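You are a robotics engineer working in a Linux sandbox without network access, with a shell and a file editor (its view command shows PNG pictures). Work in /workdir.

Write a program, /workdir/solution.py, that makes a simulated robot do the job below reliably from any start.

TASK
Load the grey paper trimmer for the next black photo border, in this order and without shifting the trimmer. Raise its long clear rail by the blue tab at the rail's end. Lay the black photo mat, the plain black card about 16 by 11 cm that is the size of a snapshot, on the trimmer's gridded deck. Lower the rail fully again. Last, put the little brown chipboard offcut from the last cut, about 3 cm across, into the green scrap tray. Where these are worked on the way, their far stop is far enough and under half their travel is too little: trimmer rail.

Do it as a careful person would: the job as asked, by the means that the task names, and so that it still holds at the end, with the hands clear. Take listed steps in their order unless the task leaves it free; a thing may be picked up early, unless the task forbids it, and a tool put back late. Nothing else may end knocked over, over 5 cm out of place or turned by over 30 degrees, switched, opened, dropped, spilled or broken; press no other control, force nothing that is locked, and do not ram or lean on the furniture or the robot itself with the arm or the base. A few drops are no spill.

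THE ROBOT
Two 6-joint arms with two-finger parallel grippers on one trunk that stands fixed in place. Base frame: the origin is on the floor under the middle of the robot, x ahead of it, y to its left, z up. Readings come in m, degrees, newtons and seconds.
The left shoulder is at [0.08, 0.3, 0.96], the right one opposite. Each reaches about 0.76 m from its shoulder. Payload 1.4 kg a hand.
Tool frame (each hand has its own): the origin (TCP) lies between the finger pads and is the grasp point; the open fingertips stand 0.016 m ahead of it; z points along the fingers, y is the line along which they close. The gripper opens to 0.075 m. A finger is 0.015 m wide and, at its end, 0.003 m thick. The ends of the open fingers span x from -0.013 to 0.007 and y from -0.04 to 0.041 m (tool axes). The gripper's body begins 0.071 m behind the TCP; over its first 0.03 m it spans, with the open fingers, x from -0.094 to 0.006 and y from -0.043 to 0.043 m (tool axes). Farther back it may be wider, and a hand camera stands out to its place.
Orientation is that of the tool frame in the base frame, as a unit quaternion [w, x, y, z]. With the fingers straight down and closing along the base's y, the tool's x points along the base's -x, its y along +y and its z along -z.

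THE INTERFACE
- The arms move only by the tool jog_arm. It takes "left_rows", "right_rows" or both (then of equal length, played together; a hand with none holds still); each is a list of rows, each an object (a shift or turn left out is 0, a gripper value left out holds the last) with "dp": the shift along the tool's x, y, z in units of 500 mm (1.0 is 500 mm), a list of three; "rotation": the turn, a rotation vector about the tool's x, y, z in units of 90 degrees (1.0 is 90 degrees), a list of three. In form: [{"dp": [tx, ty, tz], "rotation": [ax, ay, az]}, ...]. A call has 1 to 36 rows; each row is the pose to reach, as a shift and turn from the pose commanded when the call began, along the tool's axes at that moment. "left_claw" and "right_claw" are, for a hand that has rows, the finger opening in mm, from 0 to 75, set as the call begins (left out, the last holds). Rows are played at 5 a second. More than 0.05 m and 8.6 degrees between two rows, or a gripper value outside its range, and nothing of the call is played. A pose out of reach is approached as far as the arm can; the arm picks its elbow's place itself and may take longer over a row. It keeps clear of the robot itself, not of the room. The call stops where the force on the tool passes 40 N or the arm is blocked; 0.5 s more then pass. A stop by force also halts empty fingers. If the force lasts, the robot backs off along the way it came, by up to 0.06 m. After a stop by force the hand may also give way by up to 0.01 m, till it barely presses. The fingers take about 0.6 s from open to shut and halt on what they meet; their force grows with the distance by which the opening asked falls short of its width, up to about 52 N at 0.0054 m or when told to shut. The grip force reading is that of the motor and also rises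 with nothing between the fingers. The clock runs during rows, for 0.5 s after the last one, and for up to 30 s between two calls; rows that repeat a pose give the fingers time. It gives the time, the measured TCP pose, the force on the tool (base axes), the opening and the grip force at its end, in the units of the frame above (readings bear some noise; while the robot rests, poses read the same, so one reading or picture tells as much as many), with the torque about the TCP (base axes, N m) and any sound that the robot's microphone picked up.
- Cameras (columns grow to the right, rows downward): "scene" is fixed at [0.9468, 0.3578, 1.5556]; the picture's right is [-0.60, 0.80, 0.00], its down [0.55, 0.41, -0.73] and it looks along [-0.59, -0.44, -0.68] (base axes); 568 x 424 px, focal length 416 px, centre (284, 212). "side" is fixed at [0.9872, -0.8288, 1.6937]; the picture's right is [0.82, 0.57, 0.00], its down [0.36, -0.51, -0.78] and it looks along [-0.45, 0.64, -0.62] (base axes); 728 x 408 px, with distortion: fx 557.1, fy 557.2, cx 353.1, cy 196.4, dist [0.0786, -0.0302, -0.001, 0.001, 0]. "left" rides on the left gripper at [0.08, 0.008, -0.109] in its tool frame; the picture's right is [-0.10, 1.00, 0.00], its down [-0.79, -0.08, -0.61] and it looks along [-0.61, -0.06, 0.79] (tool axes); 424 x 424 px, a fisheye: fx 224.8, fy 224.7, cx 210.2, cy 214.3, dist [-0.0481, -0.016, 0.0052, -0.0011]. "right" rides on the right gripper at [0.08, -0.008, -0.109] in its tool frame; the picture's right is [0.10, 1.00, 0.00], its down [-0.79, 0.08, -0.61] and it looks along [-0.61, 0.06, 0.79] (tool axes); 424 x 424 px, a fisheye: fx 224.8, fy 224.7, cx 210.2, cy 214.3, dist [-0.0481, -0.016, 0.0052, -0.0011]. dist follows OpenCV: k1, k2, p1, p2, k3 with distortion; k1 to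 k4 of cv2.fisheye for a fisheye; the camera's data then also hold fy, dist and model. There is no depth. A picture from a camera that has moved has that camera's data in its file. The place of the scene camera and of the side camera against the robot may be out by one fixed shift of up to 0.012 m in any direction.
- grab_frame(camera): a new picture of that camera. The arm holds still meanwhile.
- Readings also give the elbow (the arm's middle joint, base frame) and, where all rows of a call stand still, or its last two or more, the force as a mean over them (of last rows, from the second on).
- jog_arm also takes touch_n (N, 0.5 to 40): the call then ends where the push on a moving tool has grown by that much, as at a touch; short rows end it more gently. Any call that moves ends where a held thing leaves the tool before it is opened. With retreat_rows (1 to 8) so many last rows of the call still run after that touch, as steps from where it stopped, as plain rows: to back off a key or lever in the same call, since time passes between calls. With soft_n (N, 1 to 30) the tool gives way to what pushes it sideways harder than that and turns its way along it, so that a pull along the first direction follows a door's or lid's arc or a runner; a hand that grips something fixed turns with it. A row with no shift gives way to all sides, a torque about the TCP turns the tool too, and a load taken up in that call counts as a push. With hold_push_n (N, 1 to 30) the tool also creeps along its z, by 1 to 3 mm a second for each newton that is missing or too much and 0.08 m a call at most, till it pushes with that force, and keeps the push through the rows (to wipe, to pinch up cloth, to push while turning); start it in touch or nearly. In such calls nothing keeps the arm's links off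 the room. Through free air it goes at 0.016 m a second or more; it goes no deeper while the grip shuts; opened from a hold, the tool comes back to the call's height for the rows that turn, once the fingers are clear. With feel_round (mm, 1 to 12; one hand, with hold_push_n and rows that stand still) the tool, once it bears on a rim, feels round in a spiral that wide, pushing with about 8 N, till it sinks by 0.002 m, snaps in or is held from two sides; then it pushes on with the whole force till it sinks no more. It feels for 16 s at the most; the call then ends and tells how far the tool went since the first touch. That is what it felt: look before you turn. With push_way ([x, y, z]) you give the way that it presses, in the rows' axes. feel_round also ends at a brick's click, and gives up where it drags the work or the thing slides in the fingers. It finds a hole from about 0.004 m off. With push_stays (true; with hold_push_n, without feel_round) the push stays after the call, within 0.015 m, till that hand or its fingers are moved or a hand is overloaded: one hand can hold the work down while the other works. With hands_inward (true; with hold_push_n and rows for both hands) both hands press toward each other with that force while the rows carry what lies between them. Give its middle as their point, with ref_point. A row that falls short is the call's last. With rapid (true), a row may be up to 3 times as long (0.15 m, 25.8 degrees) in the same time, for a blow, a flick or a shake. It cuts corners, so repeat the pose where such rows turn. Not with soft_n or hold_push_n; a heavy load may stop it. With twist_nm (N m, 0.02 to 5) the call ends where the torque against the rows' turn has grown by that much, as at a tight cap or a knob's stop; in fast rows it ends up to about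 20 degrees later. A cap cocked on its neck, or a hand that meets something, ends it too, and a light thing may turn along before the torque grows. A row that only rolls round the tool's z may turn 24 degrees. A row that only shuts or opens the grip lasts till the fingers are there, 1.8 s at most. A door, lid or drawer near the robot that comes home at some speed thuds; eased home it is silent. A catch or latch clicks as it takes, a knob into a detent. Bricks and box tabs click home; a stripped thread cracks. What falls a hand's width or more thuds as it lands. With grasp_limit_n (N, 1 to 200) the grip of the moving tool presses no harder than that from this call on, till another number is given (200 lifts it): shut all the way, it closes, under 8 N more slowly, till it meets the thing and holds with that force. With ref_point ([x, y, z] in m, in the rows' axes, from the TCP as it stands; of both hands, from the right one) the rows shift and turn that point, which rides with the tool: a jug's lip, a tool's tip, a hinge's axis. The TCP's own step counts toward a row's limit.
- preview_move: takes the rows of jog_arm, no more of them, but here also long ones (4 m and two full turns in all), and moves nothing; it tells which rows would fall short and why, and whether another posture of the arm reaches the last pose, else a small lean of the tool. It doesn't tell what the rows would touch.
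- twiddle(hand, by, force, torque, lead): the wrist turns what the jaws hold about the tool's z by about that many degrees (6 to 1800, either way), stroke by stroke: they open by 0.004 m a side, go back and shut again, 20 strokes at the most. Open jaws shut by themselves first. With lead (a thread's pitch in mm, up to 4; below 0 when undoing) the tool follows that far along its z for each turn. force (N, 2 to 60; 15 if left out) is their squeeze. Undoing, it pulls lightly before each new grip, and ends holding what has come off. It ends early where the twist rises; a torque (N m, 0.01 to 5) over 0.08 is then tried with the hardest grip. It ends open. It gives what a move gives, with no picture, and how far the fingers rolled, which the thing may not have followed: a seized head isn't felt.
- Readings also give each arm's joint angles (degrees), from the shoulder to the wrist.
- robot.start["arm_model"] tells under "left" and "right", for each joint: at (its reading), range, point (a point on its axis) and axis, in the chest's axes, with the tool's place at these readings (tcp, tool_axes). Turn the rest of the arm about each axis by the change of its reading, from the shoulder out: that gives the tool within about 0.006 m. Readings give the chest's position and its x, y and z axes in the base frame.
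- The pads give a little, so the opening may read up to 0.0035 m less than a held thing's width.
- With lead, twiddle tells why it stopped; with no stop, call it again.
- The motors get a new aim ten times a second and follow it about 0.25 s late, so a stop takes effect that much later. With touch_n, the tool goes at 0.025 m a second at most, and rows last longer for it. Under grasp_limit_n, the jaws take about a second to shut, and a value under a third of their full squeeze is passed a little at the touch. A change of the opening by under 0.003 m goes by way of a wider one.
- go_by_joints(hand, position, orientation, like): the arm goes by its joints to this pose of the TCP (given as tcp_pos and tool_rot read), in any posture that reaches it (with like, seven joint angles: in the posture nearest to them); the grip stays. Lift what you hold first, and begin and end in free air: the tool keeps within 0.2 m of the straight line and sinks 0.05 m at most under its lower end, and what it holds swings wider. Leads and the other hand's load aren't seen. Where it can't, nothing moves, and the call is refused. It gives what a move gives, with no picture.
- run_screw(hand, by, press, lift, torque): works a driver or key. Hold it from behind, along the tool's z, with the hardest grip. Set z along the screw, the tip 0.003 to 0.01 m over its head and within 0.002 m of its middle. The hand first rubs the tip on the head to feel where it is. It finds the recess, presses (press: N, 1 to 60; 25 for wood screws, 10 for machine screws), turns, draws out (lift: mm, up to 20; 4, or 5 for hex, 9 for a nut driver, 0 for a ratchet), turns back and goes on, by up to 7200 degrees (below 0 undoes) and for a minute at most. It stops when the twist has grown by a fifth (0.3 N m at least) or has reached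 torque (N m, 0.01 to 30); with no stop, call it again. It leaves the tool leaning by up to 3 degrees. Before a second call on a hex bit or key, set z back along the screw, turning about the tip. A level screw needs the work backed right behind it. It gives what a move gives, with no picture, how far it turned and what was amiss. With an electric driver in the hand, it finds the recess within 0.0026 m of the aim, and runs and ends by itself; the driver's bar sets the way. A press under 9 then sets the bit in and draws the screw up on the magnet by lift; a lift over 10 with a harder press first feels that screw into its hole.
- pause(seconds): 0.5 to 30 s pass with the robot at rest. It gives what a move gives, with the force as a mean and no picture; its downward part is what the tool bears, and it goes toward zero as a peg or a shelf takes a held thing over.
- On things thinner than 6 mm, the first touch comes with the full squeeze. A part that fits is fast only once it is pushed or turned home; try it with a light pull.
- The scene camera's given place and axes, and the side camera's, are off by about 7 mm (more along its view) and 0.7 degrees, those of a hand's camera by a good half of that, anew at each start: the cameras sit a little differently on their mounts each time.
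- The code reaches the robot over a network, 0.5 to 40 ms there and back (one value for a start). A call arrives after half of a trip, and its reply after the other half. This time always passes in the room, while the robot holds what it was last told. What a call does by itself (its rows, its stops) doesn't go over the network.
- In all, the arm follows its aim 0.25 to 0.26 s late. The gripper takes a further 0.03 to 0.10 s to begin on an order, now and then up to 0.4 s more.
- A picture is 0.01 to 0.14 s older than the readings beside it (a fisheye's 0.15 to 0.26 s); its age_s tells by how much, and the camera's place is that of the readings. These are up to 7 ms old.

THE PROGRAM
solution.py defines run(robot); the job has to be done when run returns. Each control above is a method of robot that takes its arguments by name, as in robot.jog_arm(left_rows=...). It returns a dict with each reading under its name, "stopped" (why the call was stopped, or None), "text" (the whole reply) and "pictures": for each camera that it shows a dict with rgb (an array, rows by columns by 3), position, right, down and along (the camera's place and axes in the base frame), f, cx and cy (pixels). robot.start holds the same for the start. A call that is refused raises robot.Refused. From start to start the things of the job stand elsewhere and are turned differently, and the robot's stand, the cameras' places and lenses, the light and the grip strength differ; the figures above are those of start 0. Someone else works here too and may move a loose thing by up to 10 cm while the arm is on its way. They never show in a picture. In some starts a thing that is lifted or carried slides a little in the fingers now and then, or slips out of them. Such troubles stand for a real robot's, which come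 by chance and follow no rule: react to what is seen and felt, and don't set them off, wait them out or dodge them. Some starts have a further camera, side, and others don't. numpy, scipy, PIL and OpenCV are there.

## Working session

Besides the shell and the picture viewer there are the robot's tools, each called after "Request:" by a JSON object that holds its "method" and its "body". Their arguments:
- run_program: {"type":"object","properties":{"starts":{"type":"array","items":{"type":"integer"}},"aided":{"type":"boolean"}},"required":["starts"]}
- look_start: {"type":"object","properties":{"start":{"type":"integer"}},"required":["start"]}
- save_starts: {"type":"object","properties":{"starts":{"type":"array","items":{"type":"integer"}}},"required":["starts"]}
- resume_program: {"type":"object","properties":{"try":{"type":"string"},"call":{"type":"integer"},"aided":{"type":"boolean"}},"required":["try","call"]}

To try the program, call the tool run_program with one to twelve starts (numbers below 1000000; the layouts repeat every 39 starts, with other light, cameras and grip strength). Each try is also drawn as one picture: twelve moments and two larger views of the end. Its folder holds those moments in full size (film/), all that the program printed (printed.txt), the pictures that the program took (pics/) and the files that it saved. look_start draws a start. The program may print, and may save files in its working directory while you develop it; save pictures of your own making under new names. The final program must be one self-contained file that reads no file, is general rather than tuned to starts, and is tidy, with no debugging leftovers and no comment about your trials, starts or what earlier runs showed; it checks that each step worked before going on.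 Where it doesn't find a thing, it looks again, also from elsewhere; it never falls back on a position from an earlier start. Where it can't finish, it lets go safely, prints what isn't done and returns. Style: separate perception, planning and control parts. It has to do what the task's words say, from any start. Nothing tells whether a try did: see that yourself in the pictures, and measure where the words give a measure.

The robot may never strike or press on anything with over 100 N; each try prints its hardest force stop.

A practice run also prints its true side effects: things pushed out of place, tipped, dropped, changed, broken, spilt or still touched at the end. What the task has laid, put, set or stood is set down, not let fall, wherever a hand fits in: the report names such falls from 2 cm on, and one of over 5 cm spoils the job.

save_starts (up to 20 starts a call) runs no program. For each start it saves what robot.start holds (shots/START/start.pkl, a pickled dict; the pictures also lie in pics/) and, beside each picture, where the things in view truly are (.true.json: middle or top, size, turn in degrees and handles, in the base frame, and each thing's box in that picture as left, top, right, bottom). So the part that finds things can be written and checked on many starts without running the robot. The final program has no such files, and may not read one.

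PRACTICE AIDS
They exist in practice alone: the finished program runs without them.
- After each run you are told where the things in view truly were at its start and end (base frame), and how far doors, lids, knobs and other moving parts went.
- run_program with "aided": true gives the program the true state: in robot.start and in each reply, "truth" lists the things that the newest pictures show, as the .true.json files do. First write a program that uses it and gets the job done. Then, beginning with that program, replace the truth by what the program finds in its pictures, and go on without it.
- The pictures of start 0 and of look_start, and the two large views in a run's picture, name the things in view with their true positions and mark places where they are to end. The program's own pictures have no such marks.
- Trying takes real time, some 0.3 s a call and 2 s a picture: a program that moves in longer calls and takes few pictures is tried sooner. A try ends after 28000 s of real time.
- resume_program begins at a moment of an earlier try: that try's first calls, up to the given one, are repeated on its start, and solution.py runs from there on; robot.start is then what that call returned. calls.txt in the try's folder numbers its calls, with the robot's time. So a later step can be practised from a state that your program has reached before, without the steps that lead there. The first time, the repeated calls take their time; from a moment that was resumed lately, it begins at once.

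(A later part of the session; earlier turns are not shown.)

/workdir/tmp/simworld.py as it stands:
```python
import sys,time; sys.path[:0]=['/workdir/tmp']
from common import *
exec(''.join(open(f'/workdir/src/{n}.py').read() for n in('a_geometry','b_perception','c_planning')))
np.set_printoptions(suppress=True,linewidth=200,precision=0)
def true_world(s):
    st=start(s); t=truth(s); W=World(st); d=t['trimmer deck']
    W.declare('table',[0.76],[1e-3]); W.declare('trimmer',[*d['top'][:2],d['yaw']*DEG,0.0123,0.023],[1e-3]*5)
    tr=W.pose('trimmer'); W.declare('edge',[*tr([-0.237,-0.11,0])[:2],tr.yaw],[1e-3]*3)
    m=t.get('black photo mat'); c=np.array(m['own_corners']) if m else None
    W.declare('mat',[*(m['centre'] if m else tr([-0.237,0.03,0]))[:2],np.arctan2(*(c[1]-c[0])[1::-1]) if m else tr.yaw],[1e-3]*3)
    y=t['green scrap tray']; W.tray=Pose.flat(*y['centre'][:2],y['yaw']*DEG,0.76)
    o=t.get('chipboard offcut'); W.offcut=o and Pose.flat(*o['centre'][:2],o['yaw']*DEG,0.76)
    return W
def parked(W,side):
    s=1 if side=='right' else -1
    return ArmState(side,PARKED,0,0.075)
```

```bash
cd /workdir; cat src/c_planning.py
```

```text
# ======================================================================================
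# Planning
# ======================================================================================

TOLERANCE = 0.0015
HOVER = 0.048 * UP
OVERHANG, CARRY_HEIGHT = 0.037, 0.016
TAB_OPENING, RELEASE_OPENING = 0.028, 0.036
UPRIGHT = 45 * DEG


class Goal(namedtuple("Goal", "point R opening spot firmness margin",
                      defaults=(FINGERTIP, (20, 20, 20), 0.008))):
    """The tool's `spot` is to be at `point`. Each of its axes is drawn towards that of R
    with its own firmness, and all but the fingers' ends keep `margin` from everything."""

    def shifted(self, shift):
        return self._replace(point=self.point + shift)

    def amended(self, shift):
        """The goal to aim at where the arm is known to miss by the opposite of this shift."""
        return self._replace(point=self.point + shift, margin=self.margin - np.linalg.norm(shift))

    def towards(self, other, share):
        swing = turn(share * turn_vector(other.R @ self.R.T))
        return other._replace(point=self.point + share * (other.point - self.point),
                              spot=self.spot + share * (other.spot - self.spot), R=swing @ self.R)


class Posture(namedtuple("Posture", "q cost miss")):
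    """Joints for a goal, how far they turn the tool from it, and how far they miss it."""

    @property
    def feasible(self):
        return self.miss < TOLERANCE


def shares(steps):
    """The ends of equal parts of a way, of which there are a few more than `steps`."""
    return np.linspace(0, 1, int(steps) + 2)[1:]


def box(pose, xs, ys, zs):
    return pose @ Pose(np.mean([xs, ys, zs], axis=1)), np.ptp([xs, ys, zs], axis=1) / 2


def box_distances(points, centres, axes, halves):
    beyond = np.abs((points - centres) @ axes) - halves
    return np.linalg.norm(beyond.clip(0), axis=-1) + beyond.max(-1).clip(None, 0)


Hull = namedtuple("Hull", "tool centres centres_as_read radii")


def arm_hull(world, side, q, opening):
    """Spheres round the arm from the fingers' ends, which come first, to the elbow."""
    tool, tool_as_read, joints = world.corrected(side, q)
    half = opening / 2
    paired = [[0.002, half + 0.002, 0.014, 0.003], [-0.006, half + 0.005, -0.02, 0.012],
              [-0.024, half + 0.006, -0.021, 0.008], [-0.043, half + 0.009, -0.04, 0.011],
              [-0.063, half + 0.012, -0.054, 0.014], [-0.081, half + 0.013, -0.061, 0.017],
              *([x, half + 0.027, -0.06, 0.005] for x in (0.002, -0.02, -0.042)),
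              *([x, 0.032, -0.082, 0.013] for x in (-0.005, -0.044, -0.083))]
    middle = [[0.088, world.mounts[side].p[1], -0.12, 0.019], [0.04, 0, -0.12, 0.012],
              [-0.07, 0, -0.095, 0.025], [-0.043, 0, -0.12, 0.037], [-0.043, 0, -0.165, 0.037]]
    hand = np.array([[x, sign * y, z, r] for x, y, z, r in paired for sign in (1, -1)] + middle)
    wrist_motor = 1.8 * joints[4] - 0.8 * tool_as_read(hand[-1, :3])
    links = np.vstack([wrist_motor, np.linspace(joints[3], joints[2], 5)])
    return Hull(tool, *(np.vstack([pose(hand[:, :3]), links]) for pose in (tool, tool_as_read)),
                np.r_[hand[:, 3], 0.038, 0.048, np.full(4, 0.043)])


class Planner:
    """Postures and paths for one arm, among the things as they are known now."""

    # How far the joints keep from their limits, and the elbow from being straight.
    LOW_MARGIN, HIGH_MARGIN = np.radians([[4, 4, 24, 3, 10, 3], [4, 4, 6, 3, 10, 3]])
    BENT_ELBOW = 45 * DEG
    STRICTNESS = 2000
    # Among the gaps from obstacles to spheres: those from the things to the fingers' ends.
    WORKING_GAPS = np.s_[3:, :4]

    def __init__(self, world, side, other):
        self.world, self.side, self.kinematics = world, side, world.kinematics[side]
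        self.low = self.kinematics.low + self.LOW_MARGIN
        self.high = self.kinematics.high - self.HIGH_MARGIN
        self.other_arm = arm_hull(world, other.side, other.q, other.opening)
        poses, halves = zip(*self.obstacles())
        self.boxes = (np.array([[pose.p] for pose in poses]), np.array([pose.R for pose in poses]),
                      np.array(halves)[:, None])

    def obstacles(self):
        world = self.world
        yield box(Pose(np.zeros(3)), *zip(BEAM_LOW + 0.004, BEAM_HIGH - 0.004))
        for kinematics in world.kinematics.values():
            yield box(Pose(kinematics.points[0]), (-0.05, 0.05), (-0.05, 0.05), (-0.06, 0.08))
        if "edge" in world.slots:
            yield box(world.pose("edge"), (-2, 2), (0, 2), (-0.2, 0))
        else:
            yield box(Pose(world.table_z * UP), (-2, 2), (-2, 2), (-0.2, 0))
        if "trimmer" in world.slots:
            trimmer = world.pose("trimmer")
            yield box(trimmer, BASE_X, BASE_Y, (-DECK_HEIGHT, 0))
            yield box(trimmer, BASE_X, (0.13, BASE_Y[1]), (0, 0.015))
            if world.rail_angle is not None:
                yield box(rail_pose(trimmer, world.rail_angle), RAIL_X, (TAB_Y[0], HINGE[1]), TAB_Z)
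        if world.tray:
            for side, wall in itertools.product((-1, 1), (0, 1)):
                extent = spans(TRAY_SIZE)
                extent[wall] = side * (TRAY_SIZE[wall] / 2 - np.array([0, 0.003]))
                yield box(world.tray, *extent, (0, TRAY_HEIGHT))

    def tool(self, q):
        return self.world.corrected(self.side, q)[0]

    def gaps(self, q, opening, in_air=False):
        """The tool's pose and the free distance round each sphere of the arm. Unless the
        hand is to be in the air, the fingers' ends only have to avoid the robot itself."""
        hull, other = arm_hull(self.world, self.side, q, opening), self.other_arm
        to_boxes = box_distances(hull.centres, *self.boxes)
        if not in_air:
            to_boxes[self.WORKING_GAPS] = np.inf
        to_arm = (np.linalg.norm(hull.centres - other.centres[:, None], axis=-1)
                  - other.radii[:, None] - 0.03)
        # The robot itself stops where its readings put the arm against its body.
        to_body = box_distances(hull.centres_as_read, *(part[0] for part in self.boxes)) - 0.002
        return hull.tool, np.min([to_boxes.min(0), to_arm.min(0), to_body], axis=0) - hull.radii

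    def azimuth(self, point):
        x, y, _ = point - self.kinematics.points[0]
        return np.arctan2(y, x)

    def leaning(self, point, lean, roll=0.0):
        """The tool pointing down at a point, leaning away from the shoulder and rolled."""
        bearing = self.azimuth(point)
        pointing = np.sin(lean) * heading(bearing) - np.cos(lean) * UP
        return tool_axes(pointing, heading(bearing + np.pi / 2)) @ turn(roll * UP)

    def solve(self, goal, seed, tether=0.2):
        """The posture that meets the goal best while it is drawn towards `seed`."""
        def faults(q):
            tool, gaps = self.gaps(q, goal.opening)
            musts = np.r_[tool(goal.spot) - goal.point, (goal.margin - gaps).clip(0)]
            wishes = ((tool.R - goal.R) * goal.firmness).ravel()
            comforts = np.r_[tether * (q - seed), 5 * max(self.BENT_ELBOW - q[2], 0)]
            return self.STRICTNESS * musts, wishes, comforts

        q = least_squares(lambda q: np.concatenate(faults(q)),
                          np.clip(seed, self.low + 1e-4, self.high - 1e-4),
                          bounds=(self.low, self.high), xtol=1e-4, ftol=1e-4, max_nfev=60).x
        musts, wishes, _ = faults(q)
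        return Posture(q, wishes @ wishes, np.abs(musts).max() / self.STRICTNESS)

    def posture(self, goal):
        """The best posture for the goal, whatever the arm's present one."""
        pose, seeds = Pose(goal.point - goal.R @ goal.spot, goal.R), []
        swivel = self.kinematics.axes[0, 2] * self.azimuth(pose([0, 0, -0.17]))
        for wrist in (0.9, -0.3):
            guess = np.array([swivel, 0.6, 1.5, wrist, np.pi / 2, 0])
            seeds.append(self.kinematics.inverse(pose, guess, self.low, self.high))
        return self.solve(goal, min(seeds, key=lambda seed: seed[1])[0])

    def along(self, goals, seed, step=0.02, tolerance=TOLERANCE):
        """Postures along straight lines through the goals, or None where that cannot be done."""
        line = goals[:1]
        for start, end in zip(goals, goals[1:]):
            size = max(np.linalg.norm(end.point - start.point),
                       0.12 * np.linalg.norm(turn_vector(end.R @ start.R.T)))
            line += [start.towards(end, share) for share in shares(size / step)]
        postures = [self.solve(line[0], seed)]
        for start, end in zip(line, line[1:]):
            if postures[-1].miss > tolerance:
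                return None
            q = postures[-1].q
            reached = self.solve(end, q)
            # Near the wrist's singularity the joints go far, and would stray from the line.
            postures += [self.solve(start.towards(end, share), q + share * (reached.q - q), 3)
                         for share in shares(np.abs(reached.q - q).max() / (14 * step))[:-1]]
            postures.append(reached)
        return postures if max(posture.miss for posture in postures) < tolerance else None

    def transit(self, start, end, opening):
        """Waypoints in joint space from one posture to another through free air."""
        def room(q):
            return self.gaps(q, opening, in_air=True)[1]

        needed = np.minimum(np.minimum(room(start), room(end)) - 0.003, 0.035)

        def clear(a, b):
            steps = np.linspace(a, b, int(np.abs(b - a).max() / 0.04) + 2)
            return all((room(q) > needed).all() for q in steps[::-1])

        rng = np.random.default_rng(0)
        for spread in np.linspace(0, 0.8, 400):
            via = np.clip((start + end) / 2 + spread * rng.normal(size=6), self.low, self.high)
            if clear(start, via) and clear(end, via):
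                return [via, end]
        return None


def look_goal(planner, point, distance, lean, roll):
    """The hand camera looking past the fingers at a point."""
    spot = planner.world.mounts[planner.side](distance * unit([0, -0.25, 1]))
    return Goal(point, planner.leaning(point, lean, roll), WIDE_OPEN, spot, (5, 5, 5), 0.04)


def rail_goal(trimmer, angle, finger, bite):
    """The tab between the fingers, which come from the deck's side, and against the lower
    finger (-1) or the upper (1). There is so much play that they cannot drag the trimmer."""
    rail = rail_pose(trimmer, angle)
    dip = np.interp(angle, [3 * DEG, 40 * DEG], [27 * DEG, 8 * DEG])
    inward = np.interp(angle, [4 * DEG, 12 * DEG], [0.007, 0.01])
    point = rail([TAB_X[0], TAB_Y[0] + inward, np.interp(finger, [-1, 1], TAB_Z)])
    return Goal(point, rail.R @ tool_axes([np.cos(dip), 0.12, -np.sin(dip)], UP), TAB_OPENING,
                FINGERTIP + [0, finger * TAB_OPENING / 2, -bite], (2, 5, 2), 0.006)


def plan_swing(trimmer, start, end):
    """Goals for turning the rail between two angles: the way in, the swing, the way out."""
    def at(angle):
        # Near upright the rail has to be pulled down; lower, it sinks by its own weight.
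        finger = -1 if end > start else np.interp(angle, [45 * DEG, 85 * DEG], [-1, 1])
        # The fingers draw back as they go, so that their friction offsets their sideways push.
        bite = np.interp(abs(angle - start), [0, RAIL_TRAVEL], [0.017, 0.01])
        return rail_goal(trimmer, angle, finger, bite)

    def way_out(angle):
        loose = at(angle - 1.2 * DEG)
        if angle > UPRIGHT:
            return [loose, loose.shifted(-0.075 * trimmer.R[:, 0])]
        rail = rail_pose(trimmer, angle)
        beside = loose.shifted(-0.03 * rail.R[:, 1])
        return [loose, beside, beside.shifted(0.06 * rail.R[:, 2])]

    angles = start + (end - start) * shares(abs(end - start) / (3 * DEG))
    return way_out(start)[::-1], [at(angle) for angle in angles], way_out(end)


def sideways(bearing, dip, flip):
    """The tool pointing along a bearing and a little down, one finger over the other."""
    return tool_axes(np.cos(dip) * heading(bearing) - np.sin(dip) * UP, flip * UP)


Slide = namedtuple("Slide", "cost q goals target")


def plan_slide(planner, route, on_deck):
    """How the shut fingers can slide the mat's middle through the points of a route, or None."""
    mat, trimmer, edge = (planner.world.pose(name) for name in ("mat", "trimmer", "edge"))
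    spots = itertools.product((0, 0.03, -0.03, 0.06, -0.06), (0, 0.038, -0.038), [0])
    best = None
    for spot, roll in itertools.product(sorted(spots, key=np.linalg.norm), (0, 1, -1)):
        if best and np.linalg.norm(spot) > best.cost:
            break
        points = np.array(route) + mat.R @ spot
        local = trimmer.local(points) * [1, 1, 0]
        if on_deck:
            points, room = trimmer(local), -outside(local, DECK_X, DECK_Y) - 0.003
        else:
            points[:, 2], room = edge.p[2], outside(local, BASE_X, BASE_Y) - 0.03
        if room.min() < 0 or edge.local(points)[:, 1].min() < 0.012:
            continue
        first = Goal(points[0], planner.leaning(points[0], 0, roll), 0, FINGERTIP, (1, 1, 3), 0.015)
        posture = planner.posture(first)
        R = planner.tool(posture.q).R
        goals = [first._replace(point=point, R=R, firmness=(6, 6, 6)) for point in points]
        if path := planner.along([goals[0].shifted(HOVER), *goals], posture.q, 0.05):
            cost = np.linalg.norm(spot) + 0.004 * (posture.cost + path[-1].cost)
            if not best or cost < best.cost:
                best = Slide(cost, path[0].q, goals, Pose(route[-1], mat.R))
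    return best


def plan_slide_on_deck(planner):
    """A slide that brings all of the mat onto the deck if some of it lies there. Or None."""
    mat, trimmer = planner.world.pose("mat"), planner.world.pose("trimmer")
    middle = trimmer([0, trimmer.local(mat.p)[1].clip(-0.04, 0.02), 0])
    return plan_slide(planner, [mat.p, middle], on_deck=True)


def route_is_clear(world, route):
    """Whether the sliding mat keeps away from the other things, once it is under way."""
    others = [world.pose("trimmer")(outline(rectangle(BASE_X, BASE_Y), [DARKER] * 4).points)]
    if world.tray:
        others.append(world.tray(outline(centred_rectangle(TRAY_SIZE), [DARKER] * 4).points))
    if world.offcut:
        others.append(world.offcut(np.c_[OFFCUT_OUTLINE, np.zeros(4)]))
    middles = np.vstack([np.linspace(start, end, 15) for start, end in zip(route, route[1:])])
    seen_from_mat = (np.vstack(others) - middles[:, None]) @ world.pose("mat").R
    gaps = outside(seen_from_mat, *spans(MAT_SIZE)).min(1)
    return gaps.min() > min(gaps[0] - 0.002, 0.006)


def plan_slide_to_edge(planner):
    """A slide past the other things to where the mat overhangs the table and can be pinched."""
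    mat, trimmer, edge = (planner.world.pose(name) for name in ("mat", "trimmer", "edge"))
    (x, y, _), trimmer_x = edge.local(mat.p), edge.local(trimmer.p)[0]
    away = np.sign(x - trimmer_x)
    wide_x = x + away * 0.04
    end_y = overhang(edge, Pose(edge([x, 0, 0]), mat.R), x) - OVERHANG
    for end_x in trimmer_x + away * np.array([0.21, 0.23, 0.25, 0.28]):
        detours = ([], [(x, end_y)], [(end_x, y)], [(wide_x, y), (wide_x, end_y)])
        routes = [edge([(*point, 0) for point in [(x, y), *vias, (end_x, end_y)]])
                  for vias in detours]
        routes = [route for route in routes if route_is_clear(planner.world, route)]
        if routes and plan_pinch(planner, Pose(routes[0][-1], mat.R)):
            for route in routes:
                if slide := plan_slide(planner, route, on_deck=False):
                    return slide
    return None


def overhang(edge, mat, along):
    """How far the mat stands out over the table's edge at a place along that edge."""
    depths = np.arange(0, 0.12, 0.0005)
    points = mat.local(edge([[along, -depth, 0] for depth in depths]))
    return depths[outside(points, *spans(MAT_SIZE)) < 0].max(initial=0)


def wedge_goals(R, pivot, width, bite):
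    """The stages in which the fingers shut on the mat's overhang. It stays wedged between the
    lower finger and the upper one's tip, and tilts up about its far side to lie along them."""
    flip, incline = np.sign(R[2, 1]), np.arccos(abs(R[2, 1]))
    inward, goals = unit(flip * R[:, 1] * [1, 1, 0]), []
    widest = bite * np.sin(incline)
    for gap in np.linspace(widest, 0, int(widest / LEAST_CLAW_STEP) + 1):
        slope = incline - np.arcsin(gap / bite)
        tilt = max(slope - 12 * DEG, slope / 6) + DEG
        goals.append(Goal(pivot + (width - bite) * (np.sin(tilt) * UP - np.cos(tilt) * inward), R,
                          gap + 0.001, FINGERTIP + [0, flip * gap / 2, 0], (30, 30, 30), 0.01))
    return goals[:-1] + [goals[-1]._replace(opening=0)]


Pinch = namedtuple("Pinch", "q way_in stages held")


def plan_pinch(planner, mat):
    """How to take the overhanging mat, with the fingers as level as the room allows. Or None."""
    def awkwardness(choice):
        incline, slant, offset, flip = choice
        may_slide_off = incline > 45 * DEG
        return incline + 0.5 * abs(slant) + 200 * offset ** 2 - 0.5 * flip + 1.5 * may_slide_off

    choices = itertools.product(np.radians([12, 24, 34, 43, 52]), np.radians([0, 10, -20, 20]),
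                                (0, 0.017, 0.033, 0.047, -0.033), (1, -1))
    pinches = (try_pinch(planner, mat, *choice) for choice in sorted(choices, key=awkwardness))
    return next(filter(None, pinches), None)


def try_pinch(planner, mat, incline, slant, offset, flip):
    """The pinch at `offset` along the table's edge from the mat's middle, if it can be done."""
    edge = planner.world.pose("edge")
    place = edge.local(mat.p)[0] + offset
    far = edge.local(mat(centred_rectangle(MAT_SIZE)))[:, 1].max()
    free = overhang(edge, mat, place)
    bite = min(0.03, (free - 0.007) / np.cos(incline) ** 2, free + 0.003)
    if bite < 0.019 / np.sqrt(np.cos(incline)):
        return None
    flat = sideways(edge.yaw + np.pi / 2 + slant, 0, flip)
    R = turn(-incline * edge.R[:, 0]) @ flat
    stages = wedge_goals(R, edge([place, far, 0]), far + free, bite)
    around = stages[0]._replace(opening=stages[0].opening + 0.03)
    before = around.shifted(-(bite * np.cos(incline) + 0.012) * R[:, 2])
    above = before.shifted(HOVER)._replace(firmness=(8, 4, 4))
    postures = [planner.posture(before)]
    for goal in (before, around, stages[0], stages[-1]):
        postures.append(planner.solve(goal, postures[-1].q))
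        if not postures[-1].feasible or postures[-1].cost > 9:
            return None
    rising = planner.along([before, above], postures[0].q)
    rim = FINGERTIP - [0, 0, bite * (1 + np.cos(incline)) / 2]
    held = Pose(edge([place, -free, 0]) - flat @ rim, flat).inverse() @ mat
    if rising and plan_carry(planner, postures[-1].q, held):
        return Pinch(rising[-1].q, [above, before, around], stages, held)
    return None


def release_goals(tip, bearing, flip):
    """Goals that let the mat's near side down at a point of the deck. The opened fingers
    tip up until it slides off the lower one, on which it would otherwise stay."""
    lower_tip = FINGERTIP - [0, flip * RELEASE_OPENING / 2, 0]
    opened, tipped = (Goal(tip + 0.007 * UP, sideways(bearing, dip * DEG, flip), RELEASE_OPENING,
                           lower_tip, firmness, 0.003)
                      for dip, firmness in ((30, (18, 6, 6)), (72, (4, 12, 2))))
    back = tipped.shifted(0.004 * UP - 0.015 * heading(bearing))
    return [opened, tipped, back, back.shifted(HOVER)._replace(firmness=(2, 5, 2))]


def far_side(held):
    """The middle of the held mat's far side, in the tool frame."""
    return np.r_[held.p[:2], held(centred_rectangle(MAT_SIZE))[:, 2].max()]


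Carry = namedtuple("Carry", "path over release target")


def plan_carry(planner, q, held):
    """How to carry the mat, whose pose in the tool frame is `held`, low over the table
    and to let it down square on the deck. Or None."""
    tool, trimmer = planner.tool(q), planner.world.pose("trimmer")
    flip = np.sign(tool.R[2, 1])
    bearing = tool.yaw - flip * np.pi / 2
    skew = (Pose(np.zeros(3), sideways(0, 0, flip)) @ held).yaw
    foot = far_side(held)

    def carried(point, bearing):
        return Goal(np.r_[point[:2], trimmer.p[2] + CARRY_HEIGHT],
                    sideways(bearing, 13 * DEG, flip), 0, foot, (15, 3, 3), 0.01)

    def effort(choice):
        swing, nearer, leeway = choice
        return abs(swing) + 20 * nearer + 2 * leeway

    raised = carried(tool(foot), bearing)
    now = raised._replace(point=tool(foot), R=tool.R)
    swings = wrapped(trimmer.yaw - skew - bearing, np.pi / 2) + np.arange(-2, 3) * np.pi / 2
    for swing, nearer, leeway in sorted(itertools.product(swings, (0, 0.07), (1, 3)), key=effort):
        end, flat = bearing + swing, sideways(bearing + swing, 0, flip)
        target = Pose(trimmer([0, -nearer, 0]), turn((end + skew) * UP))
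        # The mat goes a little farther as it slides off the finger.
        laid = Pose(target.p - flat @ held.p - 0.014 * heading(end), flat)
        release = release_goals(laid(FINGERTIP) - 0.009 * heading(end), end, flip)
        if any(planner.posture(goal).cost > 8 * leeway for goal in release[:2]):
            continue
        over = carried(laid(foot), end)
        midway = carried((raised.point + over.point) / 2, bearing + swing / 2)
        path = planner.along([now, raised, midway, over], q)
        lowering = path and planner.along([over, release[0]], path[-1].q)
        if (lowering and lowering[-1].cost < 4 * leeway
                and max(posture.cost for posture in path) < 20 + 5 * leeway
                and planner.along(release, lowering[-1].q, 0.04)):
            dip = np.arcsin(-planner.tool(lowering[-1].q).R[2, 2])
            touching = release[0].shifted(0.08 * max(dip - 30 * DEG, 0) * UP)
            return Carry([posture.q for posture in path], over, [touching, *release], target)
    return None


Pick = namedtuple("Pick", "cost q goal")


def plan_pick(planner):
    """The best way to set both fingertips on the table, one on each side of the offcut."""
    offcut, picks = planner.world.offcut, []
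    choices = itertools.product(OFFCUT_GRIPS, (0, np.pi), (0, -0.25, 0.25))
    for (normal, width), flip, slant in choices:
        R = tool_axes(-UP, heading(offcut.yaw + normal + flip + slant))
        goal = Goal(offcut.p, R, width + 0.013 + 0.012 * abs(slant), FINGERTIP, (0, 120, 2), 0.01)
        posture = planner.posture(goal)
        above = planner.solve(goal.shifted(HOVER), posture.q)
        if posture.feasible and above.feasible and posture.cost < 6:
            nearly_down = planner.solve(goal.shifted(0.012 * UP), posture.q)
            room = planner.gaps(nearly_down.q, goal.opening, in_air=True)[1].min()
            cost = posture.cost + 80 * width + 4 * abs(slant) + 600 * max(0.008 - room, 0)
            picks.append(Pick(cost, above.q, goal))
    return min(picks, key=lambda pick: pick.cost, default=None)


def plan_drop(planner, q):
    """Goals that take the held offcut over the tray's wall and down to its floor. Or None."""
    tray, tool = planner.world.tray, planner.tool(q)
    here = Goal(tool(FINGERTIP), tool.R, 0.025, FINGERTIP, (1, 3, 3), 0.008)
    nearer = -heading(planner.azimuth(tray.p)) @ tray.R * np.r_[TRAY_SIZE / 2 - 0.03, 0]
    for shift in (0, 0.5, 1, -0.5, -1):
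        floor = tray(shift * nearer + (TRAY_FLOOR + 0.006) * UP)
        swing = turn((planner.azimuth(floor) - planner.azimuth(here.point)) * UP)
        down = here._replace(point=floor, R=swing @ tool.R)
        goals = [here, down.shifted(HOVER - (floor - tray.p) * UP), down]
        if planner.along(goals, q, 0.04):
            return goals
    return None
```

```bash
cd /workdir; cat src/d_control.py src/e_job.py
```

```text
# ======================================================================================
# Control
# ======================================================================================

class Arm:
    """Drives one arm along paths in joint space, making up for the joints' friction."""

    STIFFNESS = np.array([80, 80, 80, 10, 10, 10])
    FRICTION = np.array([0.28, 0.35, 0.25, 0.03, 0.045, 0.05])
    SIGNS_OF_SHORTFALL = ("commanded pose is now", "out of reach")

    def __init__(self, robot, side, kinematics):
        self.robot, self.side, self.kinematics = robot, side, kinematics
        self.note(robot.start)
        self.aim = self.command = self.q
        self.commanded_pose, self.commanded_opening = read_pose(robot.start, side), WIDE_OPEN
        self.in_step = True  # whether the robot's own command is known exactly

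    def note(self, reading):
        q = np.radians(reading[self.side + "_joint angles"])[Kinematics.MOVING]
        tool, _, jacobian = self.kinematics.chain(q)
        J, miss = jacobian[:3], reading[self.side + "_tcp_pos"] - tool.p
        self.q = q + J.T @ np.linalg.solve(J @ J.T + 0.02 * np.eye(3), miss)
        self.opening = reading[self.side + "_grip_width"]
        self.squeeze = reading[self.side + "_grip_force"]

    @property
    def state(self):
        return ArmState(self.side, self.q, np.tanh((self.q - self.command) / 0.002), self.opening)

    def friction_lag(self, q):
        """How far each joint trails its command while it moves."""
        load = np.abs(self.kinematics.weight_torques(*self.kinematics.chain(q)))
        return (self.FRICTION + 0.065 * load) / self.STIFFNESS

    def swing_to(self, q):
        """Let the robot find its own way to a posture in free air."""
        pose = self.kinematics.forward(q)
        x, y, z, w = Rotation.from_matrix(pose.R).as_quat().tolist()
        reply = self.robot.go_by_joints(hand=self.side, position=pose.p.tolist(),
                                        orientation=[w, x, y, z],
                                        like=np.degrees(np.insert(q, 2, 0)).tolist())
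        self.aim, self.in_step = q, True
        return self.conclude(reply, q)

    def conclude(self, reply, command):
        """Take in the reply to a move. Tells whether the move ran to its end."""
        self.note(reply)
        if reply["stopped"] or any(sign in reply["text"] for sign in self.SIGNS_OF_SHORTFALL):
            self.aim = self.command = self.q
            self.commanded_pose, self.in_step = read_pose(reply, self.side), False
            return False
        self.command, self.commanded_pose = command, self.kinematics.forward(command)
        return True

    def play(self, commands, **options):
        for first in range(0, len(commands), 36):
            batch, origin = commands[first:first + 36], self.commanded_pose.inverse()
            steps = [origin @ self.kinematics.forward(q) for q in batch]
            rows = [{"dp": (step.p / 0.5).tolist(),
                     "rotation": (turn_vector(step.R) / (np.pi / 2)).tolist()} for step in steps]
            reply = self.robot.jog_arm(**{self.side + "_rows": rows}, **options)
            if not self.conclude(reply, batch[-1]):
                return False
        return True

    @property
    def holding(self):
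        return self.commanded_opening == 0 and self.opening > 0.00015 and self.squeeze > 2

    def claw(self, opening, force=200):
        """The options of a move that also sets the fingers."""
        self.commanded_opening = opening
        return {self.side + "_claw": float(1000 * min(opening, WIDE_OPEN)), "grasp_limit_n": force}

    def grip(self, opening, force=200):
        if opening != self.commanded_opening:
            self.play([self.command] * 6, **self.claw(opening, force))

    def rest(self):
        self.note(self.robot.pause(seconds=1.0))

    def timed(self, waypoints, speed):
        """The path from the present aim as one posture a row, easing in and out."""
        knots = np.array([self.aim, *waypoints])
        fine = np.vstack([np.linspace(a, b, 8) for a, b in zip(knots, knots[1:])])
        poses = [self.kinematics.forward(q) for q in fine]
        twists = np.array([a.twist_to(b) for a, b in zip(poses, poses[1:])])
        turns = np.abs(np.diff(fine, axis=0))
        # The straighter the elbow, the more the hand sways when it turns.
        sway = 0.2 * turns[:, 2] / np.sin(fine[1:, 2].clip(20 * DEG, 90 * DEG)) ** 2
        rows = np.max([np.maximum(np.linalg.norm(twists[:, :3], axis=1), sway) / (0.2 * speed),
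                       np.linalg.norm(twists[:, 3:], axis=1) / min(1.2 * speed, 5 * DEG),
                       turns.max(1) / (6 * DEG)], axis=0)
        clock = np.r_[0, np.cumsum(rows + 1e-9)]
        pace = np.r_[0.5, np.ones(int(clock[-1])), 0.5, 0.2]
        times = np.cumsum(pace) / pace.sum() * clock[-1]
        return np.column_stack([np.interp(times, clock, column) for column in fine.T])

    def follow(self, waypoints, speed=0.13, press=0.0, **options):
        """Go through the postures, the fingertips pressing down with `press` newtons."""
        lead, commands = self.command - self.aim, []
        for q in self.timed(waypoints, speed):
            lag = self.friction_lag(q)
            lead = (lead.clip(-lag, lag) + 12 * (q - self.aim)).clip(-lag, lag)
            commands.append(q + lead - press * self.kinematics.chain(q)[2][2] / self.STIFFNESS)
            self.aim = q
        return self.play(commands + commands[-1:], **options)


# ======================================================================================
# Job
# ======================================================================================

LANDMARKS = ("trimmer", "mat", "edge", "fingers")


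def required(result, complaint):
    if not result:
        raise Setback(complaint)
    return result


class Worker:
    """The robot at the table: its arms, its cameras and what it knows."""

    def __init__(self, robot):
        self.robot, self.world = robot, World(robot.start)
        self.arms = {side: Arm(robot, side, self.world.kinematics[side]) for side in SIDES}
        self.arm, self.idle_arm = self.arms["left"], self.arms["right"]
        self.fixed_cameras = [name for name in robot.start["pictures"] if name not in SIDES]
        self.troubles = (Setback, robot.Refused)
        self.foot = FINGERTIP  # the lowest point of what is held, in the tool frame

    def planner(self):
        return Planner(self.world, self.arm.side, self.idle_arm.state)

    def follow(self, path, speed, **options):
        required(self.arm.follow(path, speed, **options), "a move was cut short")

    def travel(self, q):
        """Go to a posture through free air."""
        path = self.planner().transit(self.arm.aim, q, self.arm.opening)
        self.follow(required(path, "the arm finds no free way"), 0.2)
        if not self.arm.in_step:
            with contextlib.suppress(self.robot.Refused):
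                self.arm.swing_to(q)

    def trace(self, goals, speed=0.06, **options):
        """Move along straight lines through the goals."""
        postures = self.planner().along(goals, self.arm.aim, tolerance=3 * TOLERANCE)
        required(postures, "a move is out of reach")
        self.follow([posture.q for posture in postures], speed, **options)

    def approach(self, start, goal):
        """Move to a goal accurately: stop on the way, and make up for the miss found there.
        Gives the goal as it was amended."""
        halt = start.towards(goal, 0.6)
        self.trace([start, halt], 0.03)
        meant = self.planner().tool(self.arm.aim)
        miss = self.world.tool(self.arm.state)(goal.spot) - meant(goal.spot)
        goal = goal.amended(-0.8 * miss.clip(-0.005, 0.005))
        self.trace([halt, goal], 0.02)
        return goal

    def back_off(self):
        """Set down whatever is held, let go, and draw the hand back into free air."""
        def here(spot):
            tool = self.world.tool(self.arm.state)
            return Goal(tool(spot), tool.R, self.arm.opening, spot, (3, 3, 3), 0.003)

        def go(goal):
            self.arm.follow([self.planner().solve(goal, self.arm.aim, tether=1).q], 0.04)

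        with contextlib.suppress(*self.troubles):
            self.arm.rest()
            if self.arm.holding:
                goal = here(self.foot)
                drop = goal.point[2] - self.world.ground(goal.point)[2] - TRAY_FLOOR
                go(goal.shifted(-max(drop, 0) * UP))
            if self.arm.opening > self.arm.commanded_opening:
                self.arm.grip(self.arm.opening + 0.014)
            goal = here(FINGERTIP)
            go(goal.shifted(-0.04 * goal.R[:, 2]))
            go(here(FINGERTIP).shifted(0.03 * UP))

    def picture(self, camera):
        arm = self.arms.get(camera)
        view = View(camera, self.robot.grab_frame(camera=camera)["pictures"][camera],
                    arm and arm.state)
        self.world.place_camera(view)
        if arm:
            view.hide_own_gripper(self.world.mount(camera))
        for other in self.arms.values():
            if other is not arm:
                hull = arm_hull(self.world, other.side, other.q, other.opening)
                round_fingers = hull.tool([-0.01, 0, -0.03]), 0.055
                view.spheres += [*zip(hull.centres, hull.radii), round_fingers]
        return view

    def overview(self):
        return [self.picture(camera) for camera in self.fixed_cameras]

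    def glance(self, names=LANDMARKS):
        """A picture from the hand as it stands, which also refines the estimate."""
        view = self.picture(self.arm.side)
        view.confirmed = self.world.absorb(view, names)
        return view

    def look_at(self, point, distance=0.25, lean=15 * DEG, roll=0.0):
        """Bring the hand camera to a point. Gives its view in a list, empty if out of reach."""
        planner = self.planner()
        posture = planner.posture(look_goal(planner, point, distance, lean, roll))
        if not posture.feasible or not planner.transit(self.arm.aim, posture.q, self.arm.opening):
            return []
        self.travel(posture.q)
        if not self.arm.holding:
            self.arm.grip(WIDE_OPEN)
        return [self.glance()]

    def viewpoints(self, near):
        """Places to look at, all over the table within reach, beginning near a point. Farther
        out they lie higher, since nothing is known of what stands there."""
        steps = 0.13 * np.array(list(itertools.product(range(-5, 6), range(-5, 6), [0])))
        points = near + np.array(sorted(steps, key=np.linalg.norm)) @ self.world.pose("trimmer").R.T
        points[:, 2] = self.world.table_z + 0.07 * (np.linalg.norm(points - near, axis=1) > 0.2)
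        reach = np.linalg.norm((points - self.arm.kinematics.points[0])[:, :2], axis=1)
        useful = (reach > 0.2) & (reach < 0.65)
        if "edge" in self.world.slots:
            useful &= self.world.pose("edge").local(points)[:, 1] > 0
        return [near, *points[1:][useful[1:]][:14]]


def survey(worker):
    """Find the things, and learn the arm's errors from pictures in varied postures."""
    world, first_views = worker.world, worker.overview()
    for arm in worker.arms.values():
        arm.swing_to(PARKED)
    views = worker.overview()
    locate_trimmer(worker, first_views + views)
    for spot, lean, roll in (([0, 0], 25, 0), ([-0.05, -0.1], 30, -60), ([-0.1, 0.05], 5, 60),
                             ([-0.1, 0.1], 40, 0), ([-0.1, 0], 0, 0)):
        views += worker.look_at(world.pose("trimmer")([*spot, 0]), 0.28, lean * DEG, roll * DEG)
    find_tray(world, views)
    find_mat(world, views)
    views += locate_mat(worker)
    required(find_table_edge(world, views), "the table's edge was not found")
    find_offcut(world, views[-1:], world.pose("mat").p, 0.2)


def locate_trimmer(worker, views):
    """Find the trimmer in these views, or else by looking over the table from the hand."""
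    world, shoulder = worker.world, worker.arm.kinematics.points[0]
    for bearing in np.radians([-30, 0, -60, 30, -30]):
        if find_trimmer(world, views):
            return
        point = np.r_[shoulder[:2], world.table_z] + 0.5 * heading(bearing)
        views = worker.look_at(point, 0.3) + worker.overview()
    raise Setback("the trimmer was not found")


def locate_mat(worker):
    """Measure the mat from close by, searching for it if need be. Gives the view of it."""
    world = worker.world
    for point in worker.viewpoints(world.pose("mat" if "mat" in world.slots else "trimmer").p):
        for roll in (0, 0, 1, -1):
            views = worker.look_at(point, 0.25, 5 * DEG, roll)
            if find_mat(world, views) and np.linalg.norm(world.pose("mat").p - point) < 0.05:
                return views
            if not find_mat(world, views + worker.overview()):
                break
            point = world.pose("mat").p
    raise Setback("the mat was not found")


def locate_tray(worker):
    """Measure the tray from close by, searching for it if need be. Gives the views of it."""
    world = worker.world
    for point in worker.viewpoints((world.tray or world.pose("trimmer")).p):
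        views = worker.look_at(point, 0.25, 5 * DEG) + worker.overview()
        if find_tray(world, views):
            if np.linalg.norm(world.tray.p - point) > 0.05:
                views += worker.look_at(world.tray.p, 0.25, 5 * DEG)
                find_tray(world, views)
            return views
    raise Setback("the tray was not found")


def inspect_for_offcut(worker, point):
    """Whether the offcut lies near a point. While that is in doubt, look from more sides."""
    views = []
    for roll in (-0.6, 0.6, 1.5, -1.5):
        views += worker.look_at(point, 0.21, 10 * DEG, roll)
        if len(views) > 1 and find_offcut(worker.world, views, point):
            return True
        if views and offcut_candidates(worker.world, views, point, 0.025)[0][0] < MAYBE_OFFCUT:
            break
    return False


def locate_offcut(worker):
    """Search the table for the offcut, and check each likely place from close by."""
    world, rejected = worker.world, []
    for point in worker.viewpoints((world.offcut or world.tray).p):
        views = worker.look_at(point, 0.23)
        for likeness, pose in offcut_candidates(world, views, point, 0.22, count=2):
            is_new = all(np.linalg.norm(pose.p - spot) > 0.015 for spot in rejected)
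            if likeness > (MAYBE_OFFCUT if is_new else SURELY_OFFCUT):
                if inspect_for_offcut(worker, pose.p):
                    return
                rejected.append(pose.p)
    raise Setback("the offcut was not found")


def locate_rail(worker):
    """Measure the trimmer's place and the rail's angle, looking first where the tab should be."""
    world = worker.world
    world.loosen("trimmer", [0.002, 0.002, 0.01, 0, 0.002])
    views = worker.look_at(world.pose("trimmer")([0, -0.05, 0]), 0.27, 25 * DEG)
    if not any("trimmer" in view.confirmed for view in views):
        views += worker.overview()
        if not any(world.absorb(view, ["trimmer"]) for view in views):
            locate_trimmer(worker, views)
    for angle in (world.rail_angle, 0, RAIL_TRAVEL, 0.75 * RAIL_TRAVEL):
        trimmer = world.pose("trimmer")
        near_tab = plan_swing(trimmer, angle, RAIL_TRAVEL - angle)[0][0]
        worker.travel(worker.planner().posture(near_tab.shifted(-0.02 * trimmer.R[:, 0])).q)
        found = measure_rail(world, [worker.glance(), *worker.overview()])
        if found is not None:
            world.rail_angle = found.clip(0, RAIL_TRAVEL) if found > 0.8 * DEG else 0.0
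            return world.rail_angle
    raise Setback("the rail's tab was not found")


def turn_rail(worker, end):
    world, arm, start = worker.world, worker.arm, worker.world.rail_angle
    way_in = plan_swing(world.pose("trimmer"), start, end)[0]
    worker.travel(worker.planner().posture(way_in[0]).q)
    arm.grip(WIDE_OPEN if start > UPRIGHT else TAB_OPENING)
    worker.trace(way_in[:-1])
    if start < UPRIGHT and "trimmer" not in worker.glance().confirmed:
        unmoved = any(world.absorb(view, ["trimmer"]) for view in worker.overview())
        required(unmoved, "the trimmer has been moved")
    way_in, swing, way_out = plan_swing(world.pose("trimmer"), start, end)
    world.rail_angle = None
    try:
        at_tab = worker.approach(*way_in[-2:])
        arm.grip(TAB_OPENING)
        worker.trace([at_tab, *swing], 0.05)
        if end > UPRIGHT:
            arm.grip(2 * TAB_OPENING)
        worker.trace([swing[-1], *way_out], 0.05)
    finally:
        world.rail_angle = end


def check_mat_unmoved(worker):
    view = worker.glance()
    if "mat" not in view.confirmed and mat_has_gone(worker.world, [view, *worker.overview()]):
        raise Setback("the mat has been moved")


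def slide_mat(worker, slide, press):
    goals = slide.goals
    worker.travel(slide.q)
    check_mat_unmoved(worker)
    worker.arm.grip(0, 10)
    worker.trace([goals[0].shifted(HOVER), goals[0]], 0.04)
    worker.trace(goals[:1], press=press)
    check_mat_unmoved(worker)
    worker.world.expect_mat(slide.target)
    worker.trace(goals, 0.04, press=press)
    worker.trace([goals[-1], goals[-1].shifted(HOVER)], 0.15)


def pinch_mat(worker, pinch):
    arm, (above, before, around) = worker.arm, pinch.way_in
    arm.grip(around.opening)
    worker.travel(pinch.q)
    worker.glance()
    worker.trace([above, before], 0.05)
    worker.glance()
    worker.world.loosen("mat", [0.005, 0.005, 0.05])
    amendment = worker.approach(before, around).point - around.point
    arm.grip(pinch.stages[0].opening, 30)
    for stage in pinch.stages[1:]:
        # A move ends early when the wedged mat loses touch with a finger, which does no harm.
        with contextlib.suppress(Setback):
            worker.trace([stage.amended(amendment)], **arm.claw(stage.opening, 30))
    arm.rest()
    required(arm.holding, "the fingers missed the mat")
    required(arm.opening < 0.004, "the fingers caught more than the mat")


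def carry_mat(worker, held):
    arm = worker.arm
    worker.foot = far_side(held)
    carry = required(plan_carry(worker.planner(), arm.aim, held), "the deck is out of reach")
    worker.follow(carry.path, 0.06)
    required(arm.holding, "the mat slipped out of the fingers")
    worker.world.expect_mat(carry.target)
    touching = worker.approach(carry.over, carry.release[0])
    arm.grip(RELEASE_OPENING)
    worker.trace([touching, *carry.release[1:]], 0.05)


def mat_lies_on_deck(worker):
    locate_mat(worker)
    mat = worker.world.pose("trimmer").inverse() @ worker.world.pose("mat")
    return outside(mat(centred_rectangle(MAT_SIZE)), DECK_X, (DECK_Y[0], 0.125)).max() < 0.002


def advance_mat(worker):
    """Do the next thing that brings the mat nearer to its place on the deck."""
    planner = worker.planner()
    if slide := plan_slide_on_deck(planner):
        slide_mat(worker, slide, 1.5)
    elif pinch := plan_pinch(planner, worker.world.pose("mat")):
        pinch_mat(worker, pinch)
        carry_mat(worker, pinch.held)
    else:
        slide = required(plan_slide_to_edge(planner), "the mat cannot be slid to the table's edge")
        slide_mat(worker, slide, 2.5)


def offcut_lies_in_tray(worker):
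    return find_offcut_in_tray(worker.world, locate_tray(worker))


def hover_over_offcut(worker):
    """Bring the hand over the offcut until the picture agrees with the plan. Gives the plan."""
    world = worker.world
    for _ in range(3):
        was = world.offcut
        pick = required(plan_pick(worker.planner()), "the offcut is out of reach")
        worker.travel(pick.q)
        if not find_offcut(world, [worker.glance()], was.p, least=MAYBE_OFFCUT):
            break
        if (np.linalg.norm(world.offcut.p - was.p) < 0.005
                and abs(wrapped(world.offcut.yaw - was.yaw, np.pi)) < 12 * DEG):
            return pick
    raise Setback("the offcut has been moved")


def pick_offcut(worker):
    world, arm = worker.world, worker.arm
    locate_offcut(worker)
    pick = hover_over_offcut(worker)
    arm.grip(pick.goal.opening)
    goal = pick.goal._replace(point=world.offcut.p)
    goal = worker.approach(goal.shifted(HOVER), goal)
    worker.trace([goal], press=2.5)
    worker.foot = FINGERTIP
    arm.grip(0, 5)
    required(arm.holding, "the fingers missed the offcut")
    worker.trace([goal, pick.goal.shifted(HOVER)], 0.05)
    required(arm.holding, "the offcut slipped out of the fingers")


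def bin_offcut(worker):
    world, arm = worker.world, worker.arm
    pick_offcut(worker)
    for _ in range(3):
        was = world.tray
        drop = plan_drop(worker.planner(), arm.aim)
        here, above, down = required(drop, "the tray is out of reach")
        worker.trace([here, above])
        if not find_tray(world, [worker.glance(), *worker.overview()]):
            locate_tray(worker)
        elif np.linalg.norm(world.tray.p - was.p) < 0.012:
            worker.trace([above, down], 0.03)
            required(arm.holding, "the offcut slipped out of the fingers")
            arm.grip(arm.opening + 0.01)
            worker.trace([down, above], 0.05)
            return
    raise Setback("the tray has been moved")


Step = namedtuple("Step", "name is_done act tries")

STEPS = (
    Step("find the things", lambda worker: "edge" in worker.world.slots, survey, 3),
    Step("raise the rail", lambda worker: locate_rail(worker) > RAIL_TRAVEL - 10 * DEG,
         lambda worker: turn_rail(worker, RAIL_TRAVEL), 4),
    Step("lay the mat on the deck", mat_lies_on_deck, advance_mat, 12),
    Step("lower the rail", lambda worker: locate_rail(worker) == 0,
         lambda worker: turn_rail(worker, 0.0), 4),
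    Step("put the offcut into the tray", offcut_lies_in_tray, bin_offcut, 8),
)


def accomplish(worker, step):
    """Look and act in turn until the pictures show that the step is done."""
    trouble = Setback("it did not succeed")
    for tries_left in range(step.tries, -1, -1):
        try:
            if step.is_done(worker):
                return
            if tries_left:
                step.act(worker)
        except worker.troubles as error:
            trouble = error
            worker.back_off()
    raise trouble


def run(robot):
    worker = Worker(robot)
    for number, step in enumerate(STEPS):
        try:
            accomplish(worker, step)
        except worker.troubles as error:
            print(f"Could not {step.name}: {error}.")
            print("Not done:", "; ".join(undone.name for undone in STEPS[number:]))
            break
    with contextlib.suppress(*worker.troubles):
        worker.travel(PARKED)
```

```bash
cd /workdir/tmp; cat ed.py; cat t_all.py | head -60; cat b1.py | head -70
```

```text
def sub(p, a, b, new):
    p='/workdir/src/'+F[p]; s=open(p).read(); i=s.index(a); j=s.index(b,i) if b else len(s)
    open(p,'w').write(s[:i]+new+s[j:])
def rep(p, a, b):
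    p='/workdir/src/'+F[p]; s=open(p).read(); assert s.count(a)==1,(a,s.count(a)); open(p,'w').write(s.replace(a,b))
F=dict(a='a_geometry.py',b='b_perception.py',c='c_planning.py',d='d_control.py',e='e_job.py')
from simworld import *
from multiprocessing import Pool
def one(s):
    W=true_world(s); W.rail_angle=RAIL_TRAVEL; P=lambda: Planner(W,'left',parked(W,'right')); o=f"{s}:"
    inc=lambda q: round(np.degrees(np.arccos(abs(P().gaps(q,0)[0].R[2,1]))))
    t0=time.time(); sl=plan_slide_to_edge(P())
    if sl:
        W.expect_mat(sl.target); p=plan_pinch(P(),W.pose('mat')); q=P().along([*p.way_in,*p.stages],p.q)
        c=q and plan_carry(P(),q[-1].q,p.held)
        o+=f" slide{len(sl.goals)} inc{np.degrees(np.arccos(abs(p.stages[0].R[2,1]))):.0f} path{bool(q)}"
        if c:
            a=[Posture(x,0,0) for x in c.path]; b=a and P().along(c.release[:3],a[-1].q); e=b and P().along(c.release[2:],b[-1].q)
            z=W.pose('trimmer').R.T@c.release[0].R[:,2]
            o+=f" carry flip{np.sign(p.stages[0].R[2,1]):.0f} held{p.held.p*1e3} maxinc{a and max(inc(x.q) for x in a[8:])} maxc{a and max(x.cost for x in a):.0f} top{a and max(P().gaps(x.q,0)[0](p.held.p)[2] for x in a)*1e3-760:.0f} low{a and min((P().gaps(x.q,0)[0]@p.held)(centred_rectangle(MAT_SIZE))[:,2].min() for x in a[8:])*1e3-760:.0f} dir{np.degrees(np.arctan2(z[1],z[0])):.0f} {[x and (inc(x[-1].q),round(x[-1].q[2]/DEG)) for x in (a,b,e)]}"
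    else: o+=" NOSLIDE"
    o+=f" {time.time()-t0:.0f}s"
    for a,b in((0,RAIL_TRAVEL),(RAIL_TRAVEL,0)):
        W.rail_angle=a; wi,sw,wo=plan_swing(W.pose('trimmer'),a,b); q=P().posture(wi[0]); W.rail_angle=None
        r=P().along(wi+sw+wo,q.q); o+=f" rail{q.feasible and r and round(np.degrees(min(x.q[2] for x in r)))}"
    W.rail_angle=0; k=W.offcut and plan_pick(P())
    if k:
        r=P().along([k.goal.shifted(HOVER),k.goal],k.q); d=plan_drop(P(),k.q)
        T=P().gaps(r[-1].q,0)[0]
        o+=f" open{k.goal.opening*1e3:.0f} lean{np.degrees(np.arccos(-T.R[2,2])):.0f} el{np.degrees(r[-1].q[2]):.0f}"+("" if d else " NODROP")
    else: o+=" NOPICK"
    return o
with Pool(2) as p: print("\n".join(p.map(one,[int(a) for a in sys.argv[1:]],1)))
LAG=[12,4]
def wedge_goals(R, pivot, width, bite):
    flip, incline = np.sign(R[2, 1]), np.arccos(abs(R[2, 1]))
    inward, goals = unit(flip * R[:, 1] * [1, 1, 0]), []
    widest = bite * np.sin(incline)
    for gap in np.linspace(widest, 0, int(widest / (LAG[1]/1000)) + 1):
        slope = incline - np.arcsin(gap / bite)
        tilt = max(slope - LAG[0] * DEG, slope / 6) + DEG
        goals.append(Goal(pivot + (width - bite) * (np.sin(tilt) * UP - np.cos(tilt) * inward), R,
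                          gap + 0.001, FINGERTIP + [0, flip * gap / 2, 0], (30, 30, 30), 0.01))
    return goals[:-1] + [goals[-1]._replace(opening=0)]
def run(robot):
    w=resumed(robot); w.arm.swing_to(w.arm.q); worker=w
    for dy in (0,2,-2,-4,0):
      for lag in ((30,7,0),(30,7,1),(34,11,0)):
        LAG[:]=lag
        for _ in range(3):
            pinch=plan_pinch(w.planner(), w.world.pose("mat"))
            if pinch and pinch.stages[0].opening>0.022: break
            slide_mat(w, plan_slide_to_edge(w.planner()), 2.5); locate_mat(w)
        arm, (above, before, around) = worker.arm, pinch.way_in
        arm.grip(around.opening); worker.travel(pinch.q); worker.trace([above, before], 0.05); worker.glance()
        err=dy*0.001*w.world.pose("edge").R[:,1]
        amendment = worker.approach(before, around.amended(err)).point - around.point
        arm.grip(pinch.stages[0].opening+0.008*lag[2], 30); S=[(round(arm.opening*1e3,1),arm.squeeze)]
        for stage in pinch.stages[1:]:
            with contextlib.suppress(Setback):
                worker.trace([stage.amended(amendment)], **arm.claw(stage.opening, 30))
            S.append((round(arm.opening*1e3,1),arm.squeeze))
        arm.rest(); w.picture("left")
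        log("RESULT",lag,dy,arm.holding,S,_S['truth'].get('black photo mat'))
        for stage in pinch.stages[-2::-1]:
            with contextlib.suppress(Setback):
                worker.trace([stage.amended(amendment)], **arm.claw(stage.opening, 30))
        arm.grip(around.opening); worker.trace([around,before,above],0.05); w.world.loosen("mat",[0.005,0.005,0.05]); locate_mat(w)
```

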